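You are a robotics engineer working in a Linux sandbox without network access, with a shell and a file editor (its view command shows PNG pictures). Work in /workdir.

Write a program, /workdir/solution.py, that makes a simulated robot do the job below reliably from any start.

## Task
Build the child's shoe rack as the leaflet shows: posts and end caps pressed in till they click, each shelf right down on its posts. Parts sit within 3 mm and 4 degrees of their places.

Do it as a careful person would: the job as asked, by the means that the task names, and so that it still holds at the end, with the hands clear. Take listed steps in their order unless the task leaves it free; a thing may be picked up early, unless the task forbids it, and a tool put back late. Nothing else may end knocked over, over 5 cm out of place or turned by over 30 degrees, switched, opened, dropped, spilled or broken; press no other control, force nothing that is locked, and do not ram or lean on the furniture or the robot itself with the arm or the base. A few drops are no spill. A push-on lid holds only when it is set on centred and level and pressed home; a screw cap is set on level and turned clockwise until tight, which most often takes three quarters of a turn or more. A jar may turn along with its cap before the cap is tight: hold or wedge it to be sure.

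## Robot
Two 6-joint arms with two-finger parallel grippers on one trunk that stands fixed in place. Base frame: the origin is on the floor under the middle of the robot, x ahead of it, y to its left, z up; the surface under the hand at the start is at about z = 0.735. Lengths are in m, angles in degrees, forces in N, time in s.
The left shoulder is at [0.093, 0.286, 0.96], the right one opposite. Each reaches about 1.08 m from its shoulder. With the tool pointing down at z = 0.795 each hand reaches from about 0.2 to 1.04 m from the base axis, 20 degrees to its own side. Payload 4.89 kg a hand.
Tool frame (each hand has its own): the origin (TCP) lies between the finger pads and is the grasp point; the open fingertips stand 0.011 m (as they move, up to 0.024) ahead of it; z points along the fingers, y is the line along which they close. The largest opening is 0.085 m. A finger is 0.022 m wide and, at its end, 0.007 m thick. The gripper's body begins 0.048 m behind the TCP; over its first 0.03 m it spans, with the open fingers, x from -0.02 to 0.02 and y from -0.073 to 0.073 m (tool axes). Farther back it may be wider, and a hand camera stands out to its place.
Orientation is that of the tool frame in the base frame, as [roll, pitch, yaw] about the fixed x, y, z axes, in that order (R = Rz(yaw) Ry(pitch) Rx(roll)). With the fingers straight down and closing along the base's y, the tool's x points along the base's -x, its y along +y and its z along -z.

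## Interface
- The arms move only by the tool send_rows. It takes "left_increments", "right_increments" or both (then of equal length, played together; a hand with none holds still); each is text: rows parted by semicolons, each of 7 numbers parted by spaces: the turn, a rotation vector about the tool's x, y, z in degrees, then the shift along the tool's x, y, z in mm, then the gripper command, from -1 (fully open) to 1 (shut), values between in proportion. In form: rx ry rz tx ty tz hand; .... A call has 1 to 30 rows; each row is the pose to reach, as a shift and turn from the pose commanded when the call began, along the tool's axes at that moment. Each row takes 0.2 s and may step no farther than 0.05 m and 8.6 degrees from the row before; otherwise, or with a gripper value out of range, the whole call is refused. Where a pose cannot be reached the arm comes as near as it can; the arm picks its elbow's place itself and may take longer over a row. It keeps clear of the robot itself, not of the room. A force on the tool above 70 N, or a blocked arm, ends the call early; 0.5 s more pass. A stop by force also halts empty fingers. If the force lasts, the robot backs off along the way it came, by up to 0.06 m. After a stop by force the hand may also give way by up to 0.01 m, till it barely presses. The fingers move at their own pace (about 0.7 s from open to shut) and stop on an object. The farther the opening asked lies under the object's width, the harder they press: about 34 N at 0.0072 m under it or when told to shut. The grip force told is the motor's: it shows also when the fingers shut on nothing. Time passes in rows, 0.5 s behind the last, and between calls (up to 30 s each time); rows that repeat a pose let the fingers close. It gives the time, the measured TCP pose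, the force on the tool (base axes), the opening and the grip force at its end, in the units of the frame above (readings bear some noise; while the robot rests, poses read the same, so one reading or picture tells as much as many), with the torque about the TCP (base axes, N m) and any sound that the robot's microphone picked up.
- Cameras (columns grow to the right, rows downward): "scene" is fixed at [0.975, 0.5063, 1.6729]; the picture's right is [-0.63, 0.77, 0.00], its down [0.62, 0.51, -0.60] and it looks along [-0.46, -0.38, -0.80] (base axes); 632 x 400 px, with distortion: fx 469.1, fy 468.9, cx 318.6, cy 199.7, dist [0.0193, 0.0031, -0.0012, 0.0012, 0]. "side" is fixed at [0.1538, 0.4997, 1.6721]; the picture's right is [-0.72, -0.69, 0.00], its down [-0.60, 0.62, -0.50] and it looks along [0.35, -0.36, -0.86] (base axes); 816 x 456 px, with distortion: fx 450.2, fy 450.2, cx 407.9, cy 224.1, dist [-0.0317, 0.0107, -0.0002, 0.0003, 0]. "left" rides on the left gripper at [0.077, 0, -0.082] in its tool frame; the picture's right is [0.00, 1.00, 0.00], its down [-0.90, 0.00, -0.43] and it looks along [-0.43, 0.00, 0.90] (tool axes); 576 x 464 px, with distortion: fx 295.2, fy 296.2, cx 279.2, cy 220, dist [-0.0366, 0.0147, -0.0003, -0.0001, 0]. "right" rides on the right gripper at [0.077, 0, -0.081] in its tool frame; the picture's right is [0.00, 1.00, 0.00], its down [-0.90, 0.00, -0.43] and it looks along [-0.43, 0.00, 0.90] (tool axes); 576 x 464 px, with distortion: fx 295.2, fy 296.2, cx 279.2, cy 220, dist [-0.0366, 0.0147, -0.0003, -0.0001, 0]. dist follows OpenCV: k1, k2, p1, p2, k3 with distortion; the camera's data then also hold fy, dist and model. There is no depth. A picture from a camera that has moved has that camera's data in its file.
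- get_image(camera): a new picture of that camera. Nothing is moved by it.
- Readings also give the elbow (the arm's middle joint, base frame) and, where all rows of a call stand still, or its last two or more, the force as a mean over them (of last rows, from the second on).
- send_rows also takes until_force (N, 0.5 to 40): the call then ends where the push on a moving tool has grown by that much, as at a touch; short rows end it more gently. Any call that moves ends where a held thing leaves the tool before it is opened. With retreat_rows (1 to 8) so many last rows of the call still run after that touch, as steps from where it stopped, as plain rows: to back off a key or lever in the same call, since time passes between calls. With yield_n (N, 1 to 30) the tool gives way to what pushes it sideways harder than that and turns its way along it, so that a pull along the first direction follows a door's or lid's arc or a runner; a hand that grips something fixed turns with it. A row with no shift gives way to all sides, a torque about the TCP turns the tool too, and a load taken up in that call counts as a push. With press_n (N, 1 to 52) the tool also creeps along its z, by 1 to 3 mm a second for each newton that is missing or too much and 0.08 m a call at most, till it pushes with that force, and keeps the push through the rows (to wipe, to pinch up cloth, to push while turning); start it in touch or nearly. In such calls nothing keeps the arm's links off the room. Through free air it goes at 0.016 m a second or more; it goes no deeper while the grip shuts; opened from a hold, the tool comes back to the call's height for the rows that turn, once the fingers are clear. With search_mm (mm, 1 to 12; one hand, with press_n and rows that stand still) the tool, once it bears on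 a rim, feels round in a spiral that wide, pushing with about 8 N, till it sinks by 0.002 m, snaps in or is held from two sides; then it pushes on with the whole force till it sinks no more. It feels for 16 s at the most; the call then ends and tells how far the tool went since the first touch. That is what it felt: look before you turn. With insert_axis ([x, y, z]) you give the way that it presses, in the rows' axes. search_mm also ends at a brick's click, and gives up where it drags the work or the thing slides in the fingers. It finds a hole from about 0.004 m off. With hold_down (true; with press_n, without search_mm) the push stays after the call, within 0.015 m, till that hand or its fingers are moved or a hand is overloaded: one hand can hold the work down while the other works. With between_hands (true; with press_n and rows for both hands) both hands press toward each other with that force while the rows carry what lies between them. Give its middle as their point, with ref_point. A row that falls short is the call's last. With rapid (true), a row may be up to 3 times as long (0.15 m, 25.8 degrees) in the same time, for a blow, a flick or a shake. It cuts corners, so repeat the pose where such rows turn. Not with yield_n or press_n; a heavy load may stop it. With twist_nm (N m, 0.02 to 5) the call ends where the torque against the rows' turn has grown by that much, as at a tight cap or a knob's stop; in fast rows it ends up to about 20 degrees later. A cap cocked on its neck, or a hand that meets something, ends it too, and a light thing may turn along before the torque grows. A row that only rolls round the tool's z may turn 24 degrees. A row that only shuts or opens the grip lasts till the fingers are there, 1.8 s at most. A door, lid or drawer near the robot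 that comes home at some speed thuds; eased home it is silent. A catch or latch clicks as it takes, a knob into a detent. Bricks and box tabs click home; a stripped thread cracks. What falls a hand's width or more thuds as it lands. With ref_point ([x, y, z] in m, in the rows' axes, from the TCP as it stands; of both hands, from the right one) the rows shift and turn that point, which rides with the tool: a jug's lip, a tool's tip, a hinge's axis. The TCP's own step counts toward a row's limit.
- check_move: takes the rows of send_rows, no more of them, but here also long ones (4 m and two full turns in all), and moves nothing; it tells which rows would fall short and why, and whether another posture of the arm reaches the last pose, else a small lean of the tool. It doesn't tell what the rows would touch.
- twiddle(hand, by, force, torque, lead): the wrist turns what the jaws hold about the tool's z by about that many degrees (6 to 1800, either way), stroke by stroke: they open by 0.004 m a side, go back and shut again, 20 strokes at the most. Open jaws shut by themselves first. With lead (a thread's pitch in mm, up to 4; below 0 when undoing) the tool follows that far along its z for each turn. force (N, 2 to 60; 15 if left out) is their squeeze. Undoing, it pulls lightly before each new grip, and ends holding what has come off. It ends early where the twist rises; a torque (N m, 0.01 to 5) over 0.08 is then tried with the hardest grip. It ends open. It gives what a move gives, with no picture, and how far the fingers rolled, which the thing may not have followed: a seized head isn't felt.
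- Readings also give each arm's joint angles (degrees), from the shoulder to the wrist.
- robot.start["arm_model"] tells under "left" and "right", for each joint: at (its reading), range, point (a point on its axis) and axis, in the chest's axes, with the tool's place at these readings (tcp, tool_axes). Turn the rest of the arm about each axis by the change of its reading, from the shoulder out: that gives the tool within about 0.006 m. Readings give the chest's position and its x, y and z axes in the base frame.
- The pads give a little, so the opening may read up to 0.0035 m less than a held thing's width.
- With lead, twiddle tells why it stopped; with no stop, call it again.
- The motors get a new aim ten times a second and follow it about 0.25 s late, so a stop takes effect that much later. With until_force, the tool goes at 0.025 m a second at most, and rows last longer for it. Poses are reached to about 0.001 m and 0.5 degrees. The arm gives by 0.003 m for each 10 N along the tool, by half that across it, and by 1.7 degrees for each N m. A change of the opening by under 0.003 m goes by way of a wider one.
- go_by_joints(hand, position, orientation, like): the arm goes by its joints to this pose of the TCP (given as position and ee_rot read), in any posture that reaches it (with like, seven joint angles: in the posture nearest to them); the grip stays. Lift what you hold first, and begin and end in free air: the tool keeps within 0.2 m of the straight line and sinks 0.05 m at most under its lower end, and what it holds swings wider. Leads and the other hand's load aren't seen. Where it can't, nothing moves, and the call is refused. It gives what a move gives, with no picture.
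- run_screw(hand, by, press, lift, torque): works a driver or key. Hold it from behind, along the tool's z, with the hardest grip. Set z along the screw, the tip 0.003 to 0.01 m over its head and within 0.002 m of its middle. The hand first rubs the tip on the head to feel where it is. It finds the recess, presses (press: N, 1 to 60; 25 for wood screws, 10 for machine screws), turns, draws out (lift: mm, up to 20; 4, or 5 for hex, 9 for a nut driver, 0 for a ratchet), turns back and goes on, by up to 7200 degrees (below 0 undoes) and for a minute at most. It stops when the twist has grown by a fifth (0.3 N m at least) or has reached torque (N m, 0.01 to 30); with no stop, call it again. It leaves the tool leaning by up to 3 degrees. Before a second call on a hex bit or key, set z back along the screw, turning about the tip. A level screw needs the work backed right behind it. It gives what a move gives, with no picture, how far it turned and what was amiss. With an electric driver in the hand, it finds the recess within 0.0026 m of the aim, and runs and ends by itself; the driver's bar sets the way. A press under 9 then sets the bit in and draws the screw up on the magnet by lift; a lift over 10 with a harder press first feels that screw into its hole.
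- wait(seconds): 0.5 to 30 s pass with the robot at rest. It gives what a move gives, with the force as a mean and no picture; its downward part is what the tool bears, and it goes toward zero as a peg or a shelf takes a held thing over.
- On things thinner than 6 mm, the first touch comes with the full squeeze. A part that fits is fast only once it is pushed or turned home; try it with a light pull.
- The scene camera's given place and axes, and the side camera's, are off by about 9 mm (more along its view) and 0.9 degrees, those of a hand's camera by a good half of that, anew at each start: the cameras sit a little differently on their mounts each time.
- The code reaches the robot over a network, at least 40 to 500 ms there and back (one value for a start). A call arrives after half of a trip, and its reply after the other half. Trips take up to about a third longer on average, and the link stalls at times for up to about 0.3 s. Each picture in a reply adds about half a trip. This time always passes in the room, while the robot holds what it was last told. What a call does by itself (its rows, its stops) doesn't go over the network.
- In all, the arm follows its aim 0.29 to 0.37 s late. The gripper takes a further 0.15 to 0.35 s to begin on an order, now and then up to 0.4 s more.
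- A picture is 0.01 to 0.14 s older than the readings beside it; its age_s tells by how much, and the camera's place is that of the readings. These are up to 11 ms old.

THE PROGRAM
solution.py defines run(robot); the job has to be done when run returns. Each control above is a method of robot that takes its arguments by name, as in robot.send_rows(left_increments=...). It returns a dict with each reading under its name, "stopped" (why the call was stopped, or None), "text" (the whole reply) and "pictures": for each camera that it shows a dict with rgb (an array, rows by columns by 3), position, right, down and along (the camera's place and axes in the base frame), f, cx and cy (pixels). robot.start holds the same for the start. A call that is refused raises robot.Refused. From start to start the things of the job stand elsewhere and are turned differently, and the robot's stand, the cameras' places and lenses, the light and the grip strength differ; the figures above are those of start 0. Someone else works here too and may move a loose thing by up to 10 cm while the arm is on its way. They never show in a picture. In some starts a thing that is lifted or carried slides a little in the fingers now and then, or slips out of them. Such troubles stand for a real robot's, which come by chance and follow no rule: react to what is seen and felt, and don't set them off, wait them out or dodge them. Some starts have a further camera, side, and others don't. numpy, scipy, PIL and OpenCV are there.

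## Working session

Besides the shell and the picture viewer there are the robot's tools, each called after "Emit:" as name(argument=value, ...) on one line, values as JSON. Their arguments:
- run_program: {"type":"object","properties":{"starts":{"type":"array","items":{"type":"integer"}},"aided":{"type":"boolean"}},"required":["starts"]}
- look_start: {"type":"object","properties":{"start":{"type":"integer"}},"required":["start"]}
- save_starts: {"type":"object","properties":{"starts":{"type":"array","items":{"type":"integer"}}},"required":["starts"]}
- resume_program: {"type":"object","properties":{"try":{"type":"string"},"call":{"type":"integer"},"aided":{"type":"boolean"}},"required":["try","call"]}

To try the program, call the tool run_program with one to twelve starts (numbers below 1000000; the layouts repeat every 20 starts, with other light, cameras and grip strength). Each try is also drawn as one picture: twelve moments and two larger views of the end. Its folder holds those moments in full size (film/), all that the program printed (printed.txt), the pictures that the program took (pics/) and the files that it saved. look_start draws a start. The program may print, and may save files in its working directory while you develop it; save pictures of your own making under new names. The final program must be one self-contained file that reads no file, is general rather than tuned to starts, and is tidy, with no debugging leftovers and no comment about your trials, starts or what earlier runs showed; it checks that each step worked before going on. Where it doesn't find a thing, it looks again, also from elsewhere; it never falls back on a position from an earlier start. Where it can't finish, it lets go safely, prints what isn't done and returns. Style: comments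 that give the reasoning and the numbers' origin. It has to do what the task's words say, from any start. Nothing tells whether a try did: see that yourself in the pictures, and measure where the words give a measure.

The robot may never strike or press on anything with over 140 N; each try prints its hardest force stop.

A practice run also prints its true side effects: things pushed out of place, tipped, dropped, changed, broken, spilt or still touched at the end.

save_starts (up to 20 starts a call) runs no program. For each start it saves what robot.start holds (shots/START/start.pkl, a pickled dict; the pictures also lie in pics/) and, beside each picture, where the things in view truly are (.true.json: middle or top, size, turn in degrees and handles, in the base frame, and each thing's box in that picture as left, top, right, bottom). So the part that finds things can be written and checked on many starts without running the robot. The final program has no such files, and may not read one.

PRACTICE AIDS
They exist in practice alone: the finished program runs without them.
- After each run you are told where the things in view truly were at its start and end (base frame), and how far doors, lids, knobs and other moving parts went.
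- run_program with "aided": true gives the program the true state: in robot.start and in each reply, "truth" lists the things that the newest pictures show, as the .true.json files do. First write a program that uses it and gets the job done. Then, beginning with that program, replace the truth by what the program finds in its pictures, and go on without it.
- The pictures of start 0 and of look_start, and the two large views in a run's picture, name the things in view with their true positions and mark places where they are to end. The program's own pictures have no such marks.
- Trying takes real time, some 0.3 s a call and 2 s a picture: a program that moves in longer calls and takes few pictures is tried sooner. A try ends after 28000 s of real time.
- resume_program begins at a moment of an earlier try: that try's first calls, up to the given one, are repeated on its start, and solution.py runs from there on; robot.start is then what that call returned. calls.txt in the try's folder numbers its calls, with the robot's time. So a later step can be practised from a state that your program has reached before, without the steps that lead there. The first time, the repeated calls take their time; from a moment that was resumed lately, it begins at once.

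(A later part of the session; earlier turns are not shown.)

```bash
cd /workdir && sed -n 1,440p src/e_task.py
```

```text
# ------------------------------------------------------------------ the job

LOOK_WIDTH = 0.03             # nearly shut fingers hide the least of a picture
# Places (x, y) over the left half of the table to look from, for a first and a second round.
# The fingertips hide what lies ahead of the camera, so some are beyond the posts.
LOOKOUTS = [((0.06, 0.08), (0.16, 0.3), (-0.14, 0.3), (-0.14, 0.06)),
            ((-0.2, 0.18), (-0.02, 0.36), (0.22, 0.35), (0.2, 0.1))]
# Places (x, y) to look at, and the left hand's yaw and pitch, for measuring how its camera sits.
CALIBRATION = [(-0.03, 0.2, 0, 35), (0, 0.1, 60, 5), (0, 0, 0, -8), (0, 0, -60, 5), (0, 0, 0, 25)]
# Turns of the hand for close looks; the later ones look into the gap behind the rack.
SIDES = [down(*angles) for angles in ((0, 20, 22), (0, -5, 0), (0, 20, -22), (0, 40, 0), (0, 0, 30), (0, 0, -30),
                                      (90, 0, 0), (-90, 0, 0), (90, -20, 0), (-90, -20, 0), (90, 20, 0), (0, -20, 0))]
# How a held part may have moved since the last look, along and about the tool's axes.
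# The flat pads centre it in y and hardly let it turn; it slides along z.
PLAY = {'post': (0.001, 0.001, 0.003, 0.3, 0.3, 0.001),
        'cap': (0.001, 0.001, 0.002, 0.1, 0.2, 0.001),
        'shelf': (0.002, 0.001, 0.004, 1, 1, 1)}
FARTHEST_SLIDE = {'post': 38, 'cap': 16, 'shelf': 23}   # in mm; then it is past the fingertips
LEVEL_SHELF = (0.01, 0.01, 0.001, 0.05, 0.05, 3)
ANY_WAY = (0.004, 0.004, 0.004, 3, 3, 3)
# A mouth takes in what is aimed within 0.002. After a miss the aim is measured anew and then
# varied, first along the tool's x: there the camera's slanting view is the least sure.
AIMS = [(0, 0), (0, 0), (0.0017, 0), (-0.0017, 0), (0, 0.0017), (0, -0.0017), (0.0034, 0), (-0.0034, 0)]
PATIENCE = 8                  # steps in a row, with no part fitted, before giving up; twice that while they go well


class Builder:
    """Knows where the parts lie and what has been built, and does the steps."""

    def __init__(self, robot):
        self.robot = robot
        self.sounds = []                      # what was heard since the last peg was fitted
        self.arms = {1: Arm(robot, 'left', self.sounds), -1: Arm(robot, 'right', self.sounds)}
        self.arm = self.arms[1]               # the one at work; the other waits aside
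        # Until the kit has been seen, the table between the hands is the place to look at.
        self.layout = frame((*(self.arms[1].pose + self.arms[-1].pose)[:2, 3] / 2, TABLE))
        self.leaflet = frame()                # on the floor, out of the way, until it is measured from above
        self.rack = None                      # pose of the bottom shelf
        self.level = 0                        # index of the top shelf so far
        self.fitted = set()                   # (level, corner) of the pegs that are home
        self.loose, self.blocks = [], []
        self.first_views = []                 # of the table before anything could fall
        self.mistakes = []                    # places where a peg seemed to be and was not
        self.tackled = []                     # places from which a part was to be set out
        self.setbacks = 0                     # steps since a part was last fitted

    # ---- what stands where

    def shelf_at(self, level):
        return Part(SHELVES[level], shifted(self.rack, UP * STOREY * level))

    def peg_at(self, level, corner):
        foot = apply(self.shelf_at(level).pose, CORNERS[corner] + UP * (RIM - DEPTH))
        return Part(PEGS[level], frame(foot))

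    def empty_sockets(self):
        return [corner for corner in range(4) if (self.level, corner) not in self.fitted]

    def built(self):
        if self.rack is None:
            return []
        return [self.shelf_at(k) for k in range(self.level + 1)] + [self.peg_at(*key) for key in self.fitted]

    def spare(self, kind):
        return [part for part in self.loose if part.kind == kind]

    def missing(self, kind):
        """How many posts or caps are neither in the rack nor known to lie somewhere."""
        return COUNT[kind] - sum(part.kind == kind for part in self.built() + self.loose)

    def room(self, without=None):
        parts = [part for part in self.built() + self.loose + self.blocks if part not in (without, self.arm.load)]
        return Room(self.layout, self.leaflet, parts, self.arms[-self.arm.side])

    def side_of(self, point):
        return 1 if apply(inv(self.layout), point)[1] > 0 else -1

    def on_table(self, points):
        """Whether a part can be there; a margin leaves out the bright strip along the table's edge."""
        local = apply(inv(self.layout), points)
        return (local[..., 0] > TABLE_EDGE + 0.025) & (abs(local[..., 1]) < WALL) & (from_leaflet(self.leaflet, points) > 0.003)

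    def over_board(self, point):
        return on_board(apply(inv(self.layout), point))

    def astray(self, part):
        """A cap off the board can't be measured from one view, so like a fallen part it is set out first."""
        return part.fallen or part.kind == 'cap' and not self.over_board(part.middle)

    # ---- getting about

    def travel(self, goal, width=None):
        """Take the working hand to goal by a clear way; False if there is none."""
        arm = self.arm
        corners = self.room().route(arm, goal, arm.opening if arm.load else max(width, arm.opening))
        if corners is None:
            return False
        if not arm.load:
            arm.width = width
        arm.move(*corners, stride=CARRY if arm.load else 0.04)
        if norm(arm.pose[:3, 3] - goal[:3, 3]) > 0.012:
            raise Trouble('the hand was stopped on its way')
        return True

    def park(self):
        """Beside the board's end, above the finished rack, and short of the wall."""
        goals = [frame(apply(self.layout, (x, 0.36 * self.arm.side, 0.45)), down()) for x in (-0.1, -0.05, 0.0)]
        if not any(self.travel(goal, LOOK_WIDTH) for goal in goals) and self.arm.pose[2, 3] > TABLE + TALLEST + 0.03:
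            self.arm.move(goals[1], stride=CARRY)   # hemmed in by the margins; up here the straight way is free

    def use(self, side):
        if side != self.arm.side:
            self.park()
            self.arm = self.arms[side]

    def look_at(self, point, distance, axes):
        """A view with point in its middle, or None if the hand cannot go there."""
        camera = axes @ self.arm.mount[:3]
        goal = frame(point - camera[:, 2] * distance - camera[:, 3], axes)
        # At full stretch the hand may get in from aside and then be unable to rise above the rack.
        way_up = between(goal, shifted(goal, UP * max(0, TABLE + TALLEST - goal[2, 3])), 0.03)
        if self.room().allows(self.arm, way_up, 0.003, LOOK_WIDTH) is None:
            return None
        return self.arm.look() if self.travel(goal, LOOK_WIDTH) else None

    def look_down_at(self, point, distance):
        """The camera leans 25 degrees, so at a pitch of 25 it looks straight down."""
        for farther, pitch in itertools.product((0, 0.1, 0.2), (25, 10, 0, -10, -20, 40)):
            view = self.look_at(point, distance + farther, down(0, pitch))
            if view:
                return view
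        raise Trouble('there is no place to look from')

    def look_round(self, point, distances, without=None):
        """Up to four views of a point from different sides, with nothing in the line of sight."""
        views, room = [], self.room(without)
        for axes in SIDES:
            for distance in distances:
                sight = point - np.arange(0.05, distance, 0.01)[:, None] * (axes @ self.arm.mount[:3, 2])
                view = len(views) < 4 and room.gap(sight) > 0.01 and self.look_at(point, distance, axes)
                if view:
                    views.append(view)
                    break
        if len(views) < 2:
            raise Trouble('there are not two places to look from')
        return views

    # ---- finding things

    def locate_shelf(self, views, shelf, free=range(4), least=0.5):
        """Measure a level shelf; if it isn't where it was, search round about."""
        pose, share = fit(views, marks(shelf, free), shelf.pose, LEVEL_SHELF)
        if share < 0.8:   # a fit one slat off still explains half of the outline
            guess = search_shelf(views[0], shelf.name, shelf.middle, (0.3, 0.3))
            other = fit(views, marks(shelf, free), guess, LEVEL_SHELF)
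            if other[1] > share + 0.05:
                pose, share = other
        if share < least:
            raise Trouble(f'the {shelf.name} shelf is not clearly seen')
        shelf.pose = levelled(pose)

    def locate_rack(self, views):
        top = self.shelf_at(self.level)
        self.locate_shelf(views, top, self.empty_sockets(), 0.4)
        self.rack = shifted(top.pose, -UP * STOREY * self.level)

    def find_shelves(self):
        """Find the three shelves on the board; the bottom one stays where it is."""
        for x, y in ((0, 0), (0, 0), (0, 0.2), (0, -0.2), (0.15, 0), (-0.12, 0)):
            view = self.look_down_at(apply(self.layout, (x, y, 0)), 0.58)
            middle = np.array([*view.place[:2], TABLE + BOARD + RIM])
            found = [fit([view], marks(Part(name, None)), search_shelf(view, name, middle),
                         (0.01, 0.01, 0.01, 0.05, 0.05, 3), reaches=(7, 5, 3, 2)) for name in SHELVES]
            poses = [frame((*pose[:2, 3], middle[2]), turn('z', heading(pose))) for pose, _ in found]
            if found[0][1] > 0.5:
                self.rack = poses[0]
                if not self.blocks:
                    self.layout = shifted(self.rack, -UP * (RIM + BOARD))
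            if min(share for _, share in found) > 0.5:
                self.loose = [Part(name, pose) for name, pose in zip(SHELVES[1:], poses[1:])]
                return
        raise Trouble('the three shelves were not found')

    def calibrate(self):
        """Measure how this hand's camera sits on its mount, and how high the shelves lie.

        It is off by some 5 mm and half a degree, and a socket needs 2 mm. Only the true
        mounting lets the shelves lie still between views with the hand turned and tipped.
        """
        arm = self.arm
        for _ in range(3):
            views = []
            for x, y, yaw, pitch in CALIBRATION:
                for short in (0, 0.04, 0.08, 0.12):   # where the kit lies far off, the arm has to aim short
                    point = apply(self.layout, (x - short, y * arm.side, 0.03))
                    view = self.look_at(point, 0.37, down(yaw * arm.side, pitch))
                    if view:
                        views.append(view)
                        break
            shelves = [self.shelf_at(0)] + self.spare('shelf')
            pairs = list(itertools.product(views, range(len(shelves))))

            def shelf_pose(x, k):
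                return shelves[k].pose @ twist([*x[7 + 3 * k:9 + 3 * k], x[6], 0, 0, x[9 + 3 * k]])

            sights = [(view, pieces, cue, lambda x, view=view, k=k: inv(view.told @ twist(x[:6])) @ shelf_pose(x, k))
                      for view, k in pairs for pieces, cue in marks(shelves[k])]
            spread = [0.005] * 3 + [0.01] * 3 + [0.01] + [0.01, 0.01, 0.03] * len(shelves)
            x, tally = track(sights, spread, (15, 11, 8, 5, 3, 2))
            hits, visible = tally[::2].T
            if len(views) >= 4 and np.all((hits > 0.5 * visible) | (visible < 150)):
                arm.camera_error = x[:6]
                for k, shelf in enumerate(shelves):
                    shelf.pose = shelf_pose(x, k)
                self.rack = shelves[0].pose
                self.layout[2, 3] = self.rack[2, 3] - RIM - BOARD
                return
            self.find_shelves()   # one of them has been moved meanwhile
        raise Trouble(f'the {arm.name} camera could not be calibrated')

    def find_loose_shelf(self, views, shelf):
        """Most likely it lies flat on the board, under where it was last seen."""
        shelf.pose = frame((*shelf.middle[:2], self.rack[2, 3]), turn('z', heading(shelf.pose)))
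        views = sorted(views, key=lambda view: -np.sum((cue_of(view.rgb, shelf.name) > HUE[shelf.name][1]) > view.hidden))[:5]
        pose, share = fit(views, marks(shelf), shelf.pose, (0.01, 0.01, 0.002, 1, 1, 3))
        if share < 0.75:
            guess = search_fallen_shelf(views, shelf.name, shelf.middle + UP * 0.06)
            guesses = [guess @ frame((0, slats * SLAT_PITCH, 0)) @ way_up for slats in (0, 1, -1)
                       for way_up in (frame(), frame(UP * 2 * HOLD['shelf'][0], turn('x', 180)))]
            pose, share = max([(pose, share + 0.02)] + [fit(views, marks(shelf), guess, ANY_WAY, reaches=(5, 3, 2))
                                                        for guess in guesses], key=lambda found: found[1])
        if share < 0.4:
            raise Trouble(f'the {shelf.name} shelf is not to be found')
        shelf.pose = pose
        if not shelf.fallen:
            shelf.pose = levelled(pose)

    def spots(self, views, kind, floor):
        """(score, place, best views) for the spots that may be a post's dark top or a cap.

        floor: the height over the table on or a little above which the peg rests.
        """
        lowest = floor + (0.132 if kind == 'post' else 0.012)
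        spots = []
        for score, place, best in find_spots(views, kind, apply(self.layout, UP * lowest), 0.056):
            if self.on_table(place) and all(norm((place - other[1]) * (1, 1, 0.3)) > 0.016 for other in spots):
                spots.append((score, place, best))
        return spots[:30]

    def add_best(self, rated, least):
        """Take as many of these (rating, part) pairs as are missing; two pegs can't be in one place."""
        def core(peg):
            return apply(peg.pose, np.linspace(UP * 0.008, UP * (LENGTH[peg.kind] - 0.008), 16))

        def doubted(pair):
            return pair[0] - 0.15 * sum(norm(pair[1].middle - place) < 0.02 for place in self.mistakes), pair[1]

        for rating, part in sorted(map(doubted, rated), key=lambda pair: -pair[0]):
            others = [core(other) for other in self.built() + self.loose if other.kind != 'shelf']
            if rating > least and self.missing(part.kind) and all(cdist(core(part), other).min() > 0.013 for other in others):
                self.loose.append(part)

    def standing_posts(self, views, floor):
        """(rating, post) pairs. A small top is sooner matched by chance than a long side, so it rates less."""
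        looks, rated = [(POST_TOP, 'dark')], []
        for score, top, best in self.spots(views, 'post', floor):
            pose = frame(top - UP * LENGTH['post'])
            pose, share = fit(best, looks, pose, (0.003, 0.003, 0.003, 0.01, 0.01, 0.01), reaches=(3, 2))
            rated.append(((score + share) / 2 - 0.15, Part('post', frame(pose[:3, 3]))))
        return rated

    def rods(self, views):
        """A finder of fallen posts that is blind to those known to stand: seen aslant, they look fallen too."""
        standing = [part for part in self.built() + self.loose if part.kind == 'post' and not part.fallen]
        return Rods([view.without(solids(standing), 1) for view in views], self.layout[2, 3])

    def fallen_posts(self, views, floor):
        """(rating, post) pairs. What looked like one before any could fall, such as the board's edge, is none."""
        now, before = self.rods(views), self.rods(self.first_views)
        return [(now.score(rod[None])[0] - max(before.score(rod[None])[0] - 0.1, 0),
                 Part('post', peg_pose('post', rod[:3], rod[3:] * np.copysign(1, rod[5]))))
                for rod in now.find(self.layout[2, 3] + floor + 0.025, self.on_table)]

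    def cap_at(self, views, place, without=None):
        """(share seen, cap) for a spot."""
        gap = self.room(without).gap
        pose, share = fit_cap(views, 'white' if self.over_board(place) else 'any', place, gap)
        pose = peg_pose('cap', Part('cap', pose).middle, pose[:3, 2])
        afloat = gap(apply(pose, CLOUD['cap']))
        return share, Part('cap', shifted(pose, -UP * afloat * (abs(afloat) < 0.007)))

    def caps_off_board(self, views):
        """(rating, cap) pairs for the specks on the table that no known thing explains."""
        known = solids(self.built() + self.loose + self.blocks) + [apply(self.leaflet, CARD[0])]
        rated = []
        for score, place, best in self.spots([view.without(known, 4) for view in views], 'speck', 0):
            if not self.over_board(place):
                share, cap = self.cap_at(best, np.r_[place[:2], self.layout[2, 3] + 0.016])
                rated.append(((score + share) / 2, cap))
        return rated

    def find_pegs(self, views, floor, doubt):
        """Add the missing posts and caps that rest at about that height over the table.

        doubt lowers the bar; a close look will tell.
        """
        if self.missing('post'):
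            self.add_best(self.standing_posts(views, floor), 0.65)
        if self.missing('post'):   # a known post's top in one view and anything in another would make a ghost
            tops = [apply(part.pose, POST_TOP[0]) for part in self.built() + self.loose if part.kind == 'post']
            rated = self.standing_posts([view.without(tops, 2) for view in views], floor)
            self.add_best(rated + (self.fallen_posts(views, floor) if self.first_views else []), 0.4 - doubt / 2)
        if self.missing('cap'):
            self.add_best([self.cap_at(best, place) for _, place, best in self.spots(views, 'cap', floor)
                           if self.over_board(place)], 0.58 - doubt)
        if self.missing('cap') and self.first_views and not floor:
            self.add_best(self.caps_off_board(views), 0.55 - doubt / 2)

    def search(self):
        """Look over the table with both hands, and if need be over the rack, and find every part anew.

        Gives the views of the table.
        """
        views = []
        aside = turn('z', 137 * self.setbacks)[:, 0] * 0.035 * (self.setbacks > 1)   # the same views would tell the same
        for lookouts, doubt in zip(LOOKOUTS, (-0.14, 0)):   # rather more views than a doubtful find
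            for side in (self.arm.side, -self.arm.side):
                self.use(side)
                if not self.arm.camera_error.any():
                    self.calibrate()
                views += [self.look_down_at(apply(self.layout, aside + (x, y * side, 0)), 0.52) for x, y in lookouts]
            self.loose = self.spare('shelf')
            self.locate_rack(sorted(views, key=lambda view: norm(view.place - self.rack[:3, 3]))[:3])
            for shelf in self.loose:
                self.find_loose_shelf(views, shelf)
            self.find_pegs(views, 0, doubt)
            kind = PEGS[self.level]
            if self.level and self.missing(kind):
                above = self.shelf_at(self.level).middle + UP * LENGTH[kind]
                self.find_pegs(self.look_round(above, (0.28, 0.24)), STOREY * self.level + BOARD, doubt)
            if not any(map(self.missing, COUNT)):
                return views
        if self.first_views:
            self.find_pegs(views, 0, 0.26)
        return views

    def take_stock(self):
        """Find every part of the kit, and from the posts the blocks that they stand in."""
        self.arm = self.arms[-1]
        self.use(1)
        self.find_shelves()
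        views = self.search()
        if self.missing('post'):
            raise Trouble('not all posts were found')
        feet = np.array(sorted((post.pose[:3, 3] for post in self.spare('post')), key=lambda foot: foot[1]))
        row = feet[-1] - feet[0]
        axes = turn('z', np.degrees(np.arctan2(-row[0], row[1])))
        if max(np.ptp(feet @ axes[:, 0]), np.ptp(feet[:, 2])) > 0.01:
            raise Trouble('what seemed to be the posts does not stand in one row')
        self.blocks = [Part('block', frame(four.mean(0) - UP * BLOCK_FLOOR, axes)) for four in (feet[:4], feet[4:])]
        # Unlike the shelves, the blocks stay put: they tell best where the board is.
        self.layout = frame((*(feet.mean(0) - axes[:, 0] * BLOCKS_AHEAD)[:2], self.layout[2, 3]), axes)
        kit = solids(self.built() + self.loose + self.blocks)
        self.leaflet = search_leaflet([view.without(kit, 8) for view in views], self.layout @ frame((LEAFLET_AHEAD, 0, 0)))
        self.first_views = views

    def study(self, part):
        """Measure a fallen peg from close by and from several sides, for its height above all."""
        views = self.look_round(part.middle, (0.22, 0.32, 0.42), part)
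        if part.kind == 'cap':
            share, cap = self.cap_at(views, part.middle + part.pose[:3, 2] * 0.003, part)
            part.pose = cap.pose
        else:
            rods = self.rods(views)
            rod = np.r_[part.middle, part.pose[:3, 2]]
            for view in views:
                rod = rods.refine(rod, view.place)
            share, part.pose = rods.score(rod[None])[0] + 0.15, peg_pose('post', rod[:3], rod[3:])
        if share < 0.5:
            self.mistakes.append(part.middle)
            raise Trouble(f'no {part.name} lies where one seemed to')

    def locate(self, view, part):
        """Measure a shelf or an upright peg from close by, wherever within 0.12 it now is."""
        if part.fallen:
            pose, share = fit([view], marks(part), part.pose, ANY_WAY, reaches=(4, 3))
            if share < 0.3:
                raise Trouble(f'the {part.name} is not where it was')
            part.pose = pose
            return
        if part.kind == 'shelf':
            return self.locate_shelf([view], part)
        height = LENGTH['post'] if part.kind == 'post' else 0.023
        corner, size = window(apply(part.pose, UP * height), (0.14, 0.14))
        others = [other.middle for other in self.loose + self.built() if other is not part]
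        guesses = [shifted(part.pose, spot - apply(part.pose, UP * height))
                   for _, spot in peaks(spot_scores(view, part.kind, corner, size), corner, 0.2, 0.02)]
        guesses = [guess for guess in guesses if norm(Part(part.kind, guess).middle - others, axis=1).min() > 0.015]
        for guess in sorted(guesses, key=lambda guess: moved(guess, part.pose, part.kind))[:3] + [part.pose]:
            pose, share = fit([view], marks(part)[:1], guess, (0.004, 0.004, 0.0005, 0.01, 0.01, 0.01))
            if share > 0.65:
                part.pose = frame(pose[:3, 3])
                return
        self.mistakes.append(part.middle)
        raise Trouble(f'the {part.name} is not where it was')

    def inspect(self, reach):
        """Look at the part in the fingers, which may have slid, and update grip.

        Gives the view, with what the part covers marked as hidden.
        """
        arm, part = self.arm, self.arm.load
        view = arm.look()
        looks = [(SOLID['cap'], 'any')] if part.kind == 'cap' else marks(part)
        pose = likeliest([view], looks, [shifted(view.tool @ frame((0, aside / 1000, 0)) @ arm.grip, -UP * slide / 1000)
                                         for aside in range(-4, 5) for slide in range(-5, FARTHEST_SLIDE[part.kind])])
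        part.pose, share = fit([view], looks, pose, PLAY[part.kind], view.tool, (reach, reach, 2))
        if share < 0.35:
            arm.move(arm.pose)   # a new reading tells whether it has fallen out
            raise Trouble(f'the {part.name} lies badly in the fingers')
        arm.grip = inv(view.tool) @ part.pose
        return view.without(solids([part]), 2)

    # ---- handling

    def free_places(self, part, hand=None):
        """Poses at which a part can be put down with room all round, the nearest first.

        A cap belongs on the board, where it shows against the wood; a post must not topple off the table.
        With hand given, places follow for a peg that is held too far over to be stood up and is laid down.
        """
        if part.kind == 'shelf':
            places = [(x, y * side, BOARD + RIM) for side in (1, -1) for x in (-0.105, -0.09) for y in (0.303, 0.33)]
        else:
            places = [(x, y * side, BOARD) for side in (1, -1) for x in (-0.12, -0.06, 0) for y in (0.24, 0.3, 0.36)]
        if part.kind == 'post':
            places += [(x, y * side, 0) for side in (1, -1) for x in (0.16, 0.22) for y in (0.3, 0.36, 0.42)]
        room = self.room(part)
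```

```bash
cd /workdir && sed -n 441,880p src/e_task.py
```

```text
        poses = sorted((frame(place, self.layout[:3, :3]) for place in apply(self.layout, places)),
                       key=lambda pose: norm(pose[:3, 3] - part.middle))
        if part.kind == 'shelf':
            poses = [pose @ frame(axes=turn('x', 180 * part.overturned)) for pose in poses]
            return [pose for pose in poses if room.gap(apply(pose, CLOUD['shelf']) + UP * 0.006) > 0.005]
        free = [pose for pose in poses if room.gap(apply(pose, [UP * 0.045, UP * 0.1])) > 0.04]
        if hand is None:
            return free[:6]
        level = np.cross(hand[:3, 1], UP) / norm(hand[:2, 1])
        ring = lathe([(LENGTH[part.kind] / 2 + 0.02, 0.03)])
        roomy = [pose[:3, 3] + UP * WIDTH[part.kind] / 2 for pose in free if room.gap(apply(pose, ring)) > 0.015]
        return free[:6] + [peg_pose(part.kind, middle, way * level) for middle in roomy[:3] for way in (1, -1)]

    def plan_grasp(self, part, seat):
        """The handiest grasp that is clear of all else and can take the part to seat or a free place.

        Gives the hand's pose in the part's frame, the shifts that lead away from there, and the opening;
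        or None. A stray peg may lie in a narrow place. All else is entered square and lifted straight.
        """
        arm, room, wide = self.arm, self.room(part), APPROACH_WIDTH[part.kind]
        choices, stray = grasps(part, seat is None), seat is None and part.kind != 'shelf'
        narrow = min(wide, WIDTH[part.kind] + 0.007)
        tries = [(0.005, wide), (0.003, wide), (0.0005, wide), (0.0002, narrow)]
        if stray:   # at last the fingertips may touch something: they go down softly
            tries = [(0.0012, wide), (0.0002, narrow), (-0.0015, narrow)]
        for margin, width in tries:
            for pose, grasp in choices:
                hand, way = pose @ grasp, [pose[:3, 2] * np.copysign(STANDOFF, pose[2, 2])]
                joints = room.allows(arm, [hand], margin, width)
                lying = hand if stray and (part.kind == 'cap' or width < wide) else None
                if joints is None or not any(
                           room.allows(arm, [end, shifted(end, (0.02, 0, 0.05))], 0, wide, joints=joints) is not None
                           for place in (self.free_places(part, lying) if seat is None else [seat])
                           for end in carrying_poses(part.kind, pose, hand, place)):
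                    continue
                if stray:   # it may touch things, and is measured to 0.003: so much is taken off its size
                    balls = np.vstack([finger_balls(width), HAND_BALLS])
                    cloud = apply(pose, CLOUD[part.kind][::7])
                    way = room.way_out(np.vstack([np.c_[apply(hand, balls[:, :3]), balls[:, 3]],
                                                  np.c_[cloud, np.full(len(cloud), -0.003)]]), pose[:3, 2])
                    if way is None:
                        continue
                corners = [hand] + [shifted(hand, shift) for shift in way + [way[-1] + UP * 0.14]]
                if (room.allows(arm, through(corners, 0.02), margin, width) is not None
                        and room.route(arm, corners[-2], width)):
                    part.pose = pose
                    return grasp, way, width
        return None

    def approach(self, part, seat, plan):
        """Bring the hand before a part; gives the plan that holds once two looks have shown it in one place."""
        arm = self.arm
        for _ in range(6):
            before, (grasp, way, width) = part.pose, plan
            if not self.travel(shifted(part.pose @ grasp, way[-1]), width):
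                raise Trouble(f'there is no clear way to the {part.name}')
            if len(way) > 1:   # a stray peg has just been studied; one more view would tell nothing new
                arm.move(*[shifted(part.pose @ grasp, shift) for shift in way[:1:-1]], until_force=10)
                arm.settle(shifted(part.pose @ grasp, way[1]), within=0.001)
                return plan
            self.locate(arm.look(), part)
            if moved(before, part.pose, part.kind) < 0.004:
                before = part.pose
                arm.settle(shifted(part.pose @ grasp, 0.8 * way[0]), within=0.001)
                self.locate(arm.look(), part)
                if moved(before, part.pose, part.kind) < 0.002:
                    return plan
            plan = self.plan_grasp(part, seat)
            if plan is None:
                break
        raise Trouble(f'the {part.name} has been moved')

    def pick(self, part, seat, side):
        """Grasp and lift a part, by choice with the hand on this side; False if neither has room."""
        for side in (side, -side):
            self.use(side)
            plan = self.plan_grasp(part, seat)
            if plan:
                break
        else:
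            return False
        arm, (grasp, way, _) = self.arm, self.approach(part, seat, plan)
        hold = part.pose @ grasp
        arm.move(*[shifted(hold, shift) for shift in way[:-1][:1]], hold, stride=0.005, until_force=10)
        if arm.pose[2, 3] > hold[2, 3] + 0.003:
            raise Trouble(f'the fingers met something on their way to the {part.name}')
        arm.grip = centred(inv(arm.pose) @ part.pose, grasp, part.kind)
        arm.set_fingers(0)
        width = WIDTH['post' if part.kind == 'cap' and part.overturned else part.kind]   # by its stem
        if abs(arm.opening - width) > 0.003:
            self.mistakes += [part.middle] * (arm.opening < width / 2)
            raise Trouble(f'the fingers closed to {arm.opening:.3f} on the {part.name}')
        arm.load = part
        arm.move(*[shifted(arm.pose, shift) for shift in (way if len(way) > 1 else [UP * STANDOFF])], stride=CARRY)
        return True

    def release(self):
        arm = self.arm
        kind, arm.load = arm.load.kind, None
        # The pads held it midway: as far as it seemed to lie aside, the camera sits aside.
        arm.camera_error[0] -= apply(arm.grip, UP * HOLD[kind][0])[1] * (kind == 'post')
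        arm.set_fingers(APPROACH_WIDTH[kind])
        arm.rise(STANDOFF)

    def carrying_poses(self, seat):
        arm = self.arm
        return carrying_poses(arm.load.kind, arm.pose @ arm.grip, arm.pose, seat)

    def carry(self, seats, height, aside=0):
        """Take the load over the first seat that can be reached, and give that seat."""
        arm, room = self.arm, self.room()
        for seat in seats:
            for home in self.carrying_poses(seat):
                ahead = np.r_[-home[:2, 0], 0] / norm(home[:2, 0])
                if (room.allows(arm, [home], 0, APPROACH_WIDTH[arm.load.kind]) is not None
                        and self.travel(shifted(home, UP * height + ahead * aside))):
                    return seat
        raise Trouble(f'there is no clear way for the {arm.load.name}')

    def carry_inward(self, side):
        """Take a cap round the rack's corner to that end of it, to be raised there.

        The caps lie at the table's edge, and from the rack's height one bounces a long way.
        """
        arm, room = self.arm, self.room()
        x, y, z = apply(inv(self.rack), arm.pose[:3, 3])
        bend, end = side * np.maximum((0.13, 0.23), side * y)
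        load = apply(arm.grip, CLOUD['cap'])
        for wide in (x, x - 0.02, x - 0.04):
            places = [(wide, y, z), (wide, bend, z), (wide + 0.08, end, z), (0, end, z)]
            corners = [frame(place, arm.pose[:3, :3]) for place in apply(self.rack, places)]
            if x < -0.05 and room.allows(arm, through([arm.pose] + corners, 0.02), 0.003, arm.opening, load) is not None:
                arm.move(*corners, stride=CARRY)
                return

    def put_down(self):
        """Set the load down on a free place, till it touches, and let go."""
        arm, part = self.arm, self.arm.load
        seat = self.carry(self.free_places(part, arm.pose), 0.04)
        arm.move(shifted(arm.pose, -UP * 0.055), stride=SLOW, until_force=4)
        part.pose = arm.pose @ arm.grip
        if not part.fallen:
            part.pose = frame((*part.pose[:2, 3], seat[2, 3]), seat[:3, :3])
        self.release()

    def hand_over(self):
        """Pass a post or shelf to the other hand, which takes it from the far side and so has it the other way up."""
        giver, taker, part = self.arm, self.arms[-self.arm.side], self.arm.load
        middle, grasp = UP * LENGTH.get(part.kind, 0) / 2, grasp_of(*HOLD[part.kind], down())
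        # Each hand's pose relative to one that would be in line with the part, at its middle.
        axis = giver.grip[:3, 2] * np.sign(giver.grip[2, 2])
        offset = {giver: inv(frame(apply(giver.grip, middle), swing(UP, axis)))}
        wide = 0.05
        if part.kind == 'shelf':   # all four fingers pass between the slats, so the two pairs keep apart
            wide, grasp = 0.034, shifted(grasp, (0.036, 0, 0))
        offset[taker] = frame(axes=down()) @ shifted(grasp, -middle)
        # The hands meet high enough for a shelf on edge to clear the rack, and 40 degrees off the line of
        # the shoulders, along which the wrists would be singular. Each comes and goes pointing down.
        facing = {arm: frame((0.5, 0, TABLE + TALLEST + 0.13), down(40, 0, -90 * arm.side)) for arm in offset}
        hold, before = [{arm: facing[arm] @ frame(-UP * back) @ offset[arm] for arm in offset} for back in (0, 0.06)]
        above = {arm: frame(pose[:3, 3] + (0, 0.1 * arm.side, 0.08), down(40) @ offset[arm][:3, :3])
                 for arm, pose in before.items()}
        if not self.travel(above[giver]):
            raise Trouble(f'there is no clear way for the {part.name}')
        giver.move(hold[giver], stride=CARRY)
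        giver.settle(hold[giver], within=0.001)
        taker.width = wide
        taker.move(above[taker], before[taker])
        taker.settle(before[taker], within=0.001)
        if taker.move(hold[taker], stride=0.005, until_force=10):
            taker.set_fingers(0)
        taken = abs(taker.opening - WIDTH[part.kind]) < 0.003
        leaver = giver if taken else taker
        leaver.load = None
        leaver.set_fingers(wide)
        leaver.move(before[leaver], above[leaver])
        self.arm = leaver
        self.attempt(self.park)
        if taken:
            taker.load, taker.grip = part, inv(grasp)
        self.arm = self.arms[-leaver.side]
        self.arm.move(above[self.arm], stride=CARRY)
        part.pose = self.arm.pose @ self.arm.grip
        if not taken:
            raise Trouble(f'the other hand did not get hold of the {part.name}')

    def push(self, home, forces):
        """Lower the hand toward the height home, and give how far above it the hand ends.

        A chamfer can stop a push that would go on, so it is repeated while it gains way.
        The fingers hold about 23 N along a post; the forces stay below that.
        """
        arm = self.arm
        for count, force in enumerate(forces):
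            before = arm.pose[2, 3]
            arm.move(shifted(arm.pose, UP * (home - 0.012 - before)), stride=SLOW, until_force=force)
            short = arm.pose[2, 3] - home
            if self.clicked() or (count and not 0.001 < short < DEPTH / 2 and before - arm.pose[2, 3] < 0.001):
                break
        return short

    def clicked(self):
        return any('snap' in sound or 'click' in sound for sound in self.sounds)

    def insert(self, seat_now):
        """Bring the load over its seat (a function of the rack's pose) and push it in."""
        arm, part = self.arm, self.arm.load
        for aim in AIMS:
            # A peg waits 0.02 beyond its socket, so as not to hide it from the camera.
            self.carry([seat_now()], DEPTH + 0.028, 0.02 * (part.kind != 'shelf'))
            self.locate_rack([self.inspect(3)])
            offset = turn('z', heading(arm.pose)) @ (*aim, 0)
            for _ in range(3):
                leading = apply(arm.grip, CORNERS if part.kind == 'shelf' else [UP * 0])
                home = shifted(self.carrying_poses(seat_now())[0], offset)
                arm.settle(shifted(home, UP * (DEPTH + 0.004)), leading, 0.001 if part.kind == 'shelf' else 0.0006)
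                before = arm.grip
                self.inspect(2)   # a wider search could take the socket's rim for the post's foot
                if moved(before, arm.grip, part.kind) < 0.002:
                    break
            if abs(self.push(self.carrying_poses(seat_now())[0][2, 3], (10, 13, 16, 19))) < DEPTH / 3 or self.clicked():
                part.pose = seat_now()
                return self.release()
            arm.rise(0.025)
        raise Trouble(f'the {part.name} does not go in')

    def press(self, point, force):
        """Press with the shut fingertips on point; gives how far above it they stop."""
        arm = self.arm
        tip = frame(point + UP * 0.0244, down())
        if not self.travel(shifted(tip, UP * 0.025), 0):
            self.use(-arm.side)
            arm = self.arm
            if not self.travel(shifted(tip, UP * 0.025), 0):
                raise Trouble('there is no room to press')
        arm.settle(shifted(tip, UP * 0.018), within=0.0015)
        for _ in range(2):
            arm.move(shifted(arm.pose, -UP * 0.03), stride=SLOW, until_force=force)
            if self.clicked():
                break
        short = arm.pose[2, 3] - tip[2, 3]
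        arm.rise(0.03)
        return short

    def roll_aside(self, part):
        """Draw a part away from what leaves no room for a finger, with the shut fingertips on its top.

        A peg rolls half as far as the tips go, and they are 0.022 wide: so a stroke is short.
        False if there is no room for that either.
        """
        self.use(self.side_of(part.middle))
        arm, room, cloud = self.arm, self.room(part), apply(part.pose, CLOUD[part.kind])
        top = cloud[cloud[:, 2] > cloud[:, 2].max() - 0.0015].mean(0)
        # The room is measured a little higher up, or the board under it would be the nearest thing.
        bearings = sorted(range(0, 360, 30), key=lambda bearing: -room.gap(cloud + turn('z', bearing) @ (0.008, 0, 0.02)))
        for bearing, behind, roll, flip in itertools.product(bearings[:4], (0.006, 0.002, -0.003), (0, 20, -20, 40, -40), (0, 180)):
            axes, way = down((bearing + flip + 180) % 360 - 180, 0, roll), turn('z', bearing)[:, 0]
            start = frame(top - way * behind - axes @ (0, -0.007 * np.sign(axes[2, 1].round(3)), 0.0244), axes)
            stroke = way * 2 * (behind + 0.008)
            corners = [shifted(start, by) for by in (UP * 0.02, UP * 0, stroke, stroke + UP * 0.02)]
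            if room.allows(arm, through(corners, 0.01), 0.0005, 0) is not None and self.travel(corners[0], 0):
                arm.settle(corners[0], within=0.001)
                arm.move(shifted(start, -UP * 0.006), stride=SLOW, until_force=3)
                arm.move(shifted(arm.pose, stroke - UP * 0.001), stride=SLOW)
                arm.rise(0.02, SLOW * 2)
                part.pose = shifted(part.pose, stroke / 2)
                return True
        return False

    # ---- the steps

    def set_out(self, part):
        """Put a part that can't be taken straight to its seat on a free place, upright if the hold allows."""
        self.use(self.side_of(part.middle))
        was_astray = self.astray(part)
        if part.kind == 'cap' or part.kind == 'post' and was_astray:
            self.study(part)
        if was_astray and not self.astray(part):
            return
        # As long as it stays where it is, grasping and rolling take turns.
        tried = sum(norm(part.middle - place) < 0.006 for place in self.tackled)
        self.tackled.append(part.middle)
        if tried % 2 and self.roll_aside(part):
            return
        if not self.pick(part, None, self.side_of(part.middle)):
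            if not self.roll_aside(part):
                raise Trouble(f'there is no room to get at the {part.name}')
            return
        grip = self.arm.grip
        if part.kind == 'shelf' and tilt(grip) < 5 and norm(grip[:2, 3]) < 0.008:
            self.hand_over()   # it is overturned; held askew or off its middle, it is first laid flat as it is
        self.put_down()

    def turn_over(self, post):
        """Draw a post from its socket and stand it on a free place, the other way up.

        Its ends look alike, but only one of them clicks in; after a fall it may be the wrong one.
        """
        if not self.pick(post, post.pose, self.side_of(post.middle)):
            raise Trouble('there is no room to grasp the post')
        self.hand_over()
        self.put_down()

    def in_block(self, part):
        return any(np.all(abs(apply(inv(block.pose), part.pose[:3, 3])) < (0.006, 0.1, 0.01)) for block in self.blocks)

    def fit_peg(self, pegs):
        """Put one of these posts or caps into an empty socket and see that it is home."""
        def effort(part, corner):
            """Posts that stand free go first, and none round the rack; the working hand's side, far before near."""
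            socket = self.peg_at(self.level, corner)
            side = self.side_of(socket.middle)
            across = side * (socket.middle[1] - part.middle[1])
            return (moved(part.pose, socket.pose, part.kind) > 0.02, self.in_block(part), across > 0.29,
                    side != self.arm.side, corner, abs(across + 0.08))

        def seat():
            return shifted(self.peg_at(self.level, corner).pose, UP * PROUD[part.kind])

        part, corner = min(itertools.product(pegs, self.empty_sockets()), key=lambda pair: effort(*pair))
        socket = self.peg_at(self.level, corner)
        off = part.middle - socket.middle
        if norm(off[:2]) > 0.004 or off[2] > DEPTH / 2:   # else it has fallen right into the socket
            if not self.pick(part, seat(), self.side_of(socket.middle)):
                return self.set_out(part)
            if part.kind == 'cap':
                self.carry_inward(self.side_of(socket.middle))
            self.insert(seat)
        if not self.clicked():   # it is in, and a push from above can be harder than the grip allows
            short = self.press(np.r_[part.middle[:2], socket.pose[2, 3] + LENGTH[part.kind]], 30)
            if not self.clicked() and part.kind == 'post' and abs(short) < 0.004:
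                return self.turn_over(part)
            if not self.clicked():
                raise Trouble(f'a {part.name} stands {short * 1000:.0f} mm proud and has not clicked')
        self.sounds.clear()
        self.loose.remove(part)
        self.fitted.add((self.level, corner))

    def fit_shelf(self, part):
        """Put the next shelf on the four posts and see that it is right down."""
        off = apply(inv(self.shelf_at(self.level + 1).pose), apply(part.pose, CORNERS))
        fallen_into_place = np.all(abs(abs(off) - abs(CORNERS[0])) < (0.004, 0.004, DEPTH * 0.7))
        if part.overturned or not fallen_into_place:
            self.use(self.side_of(part.middle))
            if part.fallen:
                return self.set_out(part)
            view = self.look_down_at(self.shelf_at(self.level + 1).middle, 0.26)
            self.locate_rack([view])
            # The shelf must meet the posts' tops, which may stand a little off their feet.
            tops = [(lathe([(0.0078, DEPTH - RIM)], corner)) for corner in CORNERS]
            seat = self.shelf_at(self.level + 1).pose
            pose, share = fit([view], [(tops, 'dark')], seat, (0.002, 0.002, 0.0003, 0.01, 0.01, 0.5), reaches=(4, 2))
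            offset = inv(seat) @ pose if share > 0.5 else np.eye(4)
            self.locate(self.look_down_at(part.middle, 0.3), part)
            if not self.pick(part, seat, self.arm.side):
                return self.set_out(part)
            self.insert(lambda: self.shelf_at(self.level + 1).pose @ offset)
        for _ in range(4):
            seat = self.shelf_at(self.level + 1)
            part.pose, share = fit([self.look_down_at(seat.middle, 0.22)], marks(seat), part.pose, (0.003, 0.003, 0.005, 2, 2, 1))
            corners = apply(part.pose, CORNERS)
            if share < 0.6:
                break
            if corners[:, 2].max() - seat.middle[2] < 0.0025:
                self.loose.remove(part)
                self.level += 1
                return
            self.press(corners[corners[:, 2].argmax()] + UP * RIM, 25)
        raise Trouble(f'the {part.name} shelf is not right down on its posts')

    def step(self):
        """Do the next thing that the leaflet asks for, or what that needs first."""
        kind = PEGS[self.level]
        pegs = self.spare(kind)
        strays = [peg for peg in pegs if self.astray(peg)]
        standing = [peg for peg in pegs if peg not in strays]
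        if strays and (self.setbacks < 3 or not standing):   # one that is hard to get at may wait its turn
            self.set_out(strays[self.setbacks % len(strays)])
        elif not self.empty_sockets():
            self.fit_shelf(next(part for part in self.loose if part.name == SHELVES[self.level + 1]))
        elif standing:
            self.fit_peg(standing)
        else:
            raise Trouble(f'a {kind} is nowhere to be seen')

    def attempt(self, action, *arguments, **named):
        """Do something and tell whether it went well. A fit that finds nothing may raise ValueError."""
        try:
            action(*arguments, **named)
        except (Trouble, self.robot.Refused, ValueError) as trouble:
            print(f'Trouble: {trouble}.')
            return False
        return True

    def stand_clear(self):
        """Put down or let go what the working hand holds, and rise above all that may have fallen."""
        arm = self.arm
        if arm.load and not self.attempt(self.put_down) and arm.load:
            # With no free place to go to, it is lowered where it is till it rests on something.
            self.attempt(arm.move, shifted(arm.pose, -UP * 0.35), stride=0.005, until_force=4)
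        arm.load = None
        if arm.width == 0:
            self.attempt(arm.set_fingers, min(arm.opening + 0.012, OPEN))
        for arm in self.arms.values():
            if arm.pose[2, 3] < TABLE + TALLEST + 0.04:
                self.attempt(arm.rise, TABLE + TALLEST + 0.05 - arm.pose[2, 3], 0.04)

    def to_do(self):
        """Names of the parts that are not yet fitted."""
        pegs = [PEGS[level] for level in range(3) for corner in range(4) if (level, corner) not in self.fitted]
        return [f'{name} shelf' for name in SHELVES[self.level + 1:]] + pegs

    def build(self):
        """Work through the leaflet; after any trouble, look at everything anew."""
        sure = False
        while self.to_do() and self.setbacks < PATIENCE * (1 + sure):
            before = self.to_do()
            if not sure:
                self.stand_clear()
                if self.setbacks > 1:   # the arm's own posture may be what hinders it
                    self.attempt(self.park)
                sure = self.attempt(self.search if self.blocks else self.take_stock)
            sure = sure and self.attempt(self.step)
            self.setbacks = self.setbacks + 1 if self.to_do() == before else 0
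        self.stand_clear()
        self.attempt(self.park)


def run(robot):
    builder = Builder(robot)
    builder.build()
    print('Not fitted: ' + ', '.join(builder.to_do()) if builder.to_do() else 'The shoe rack is built.')
```

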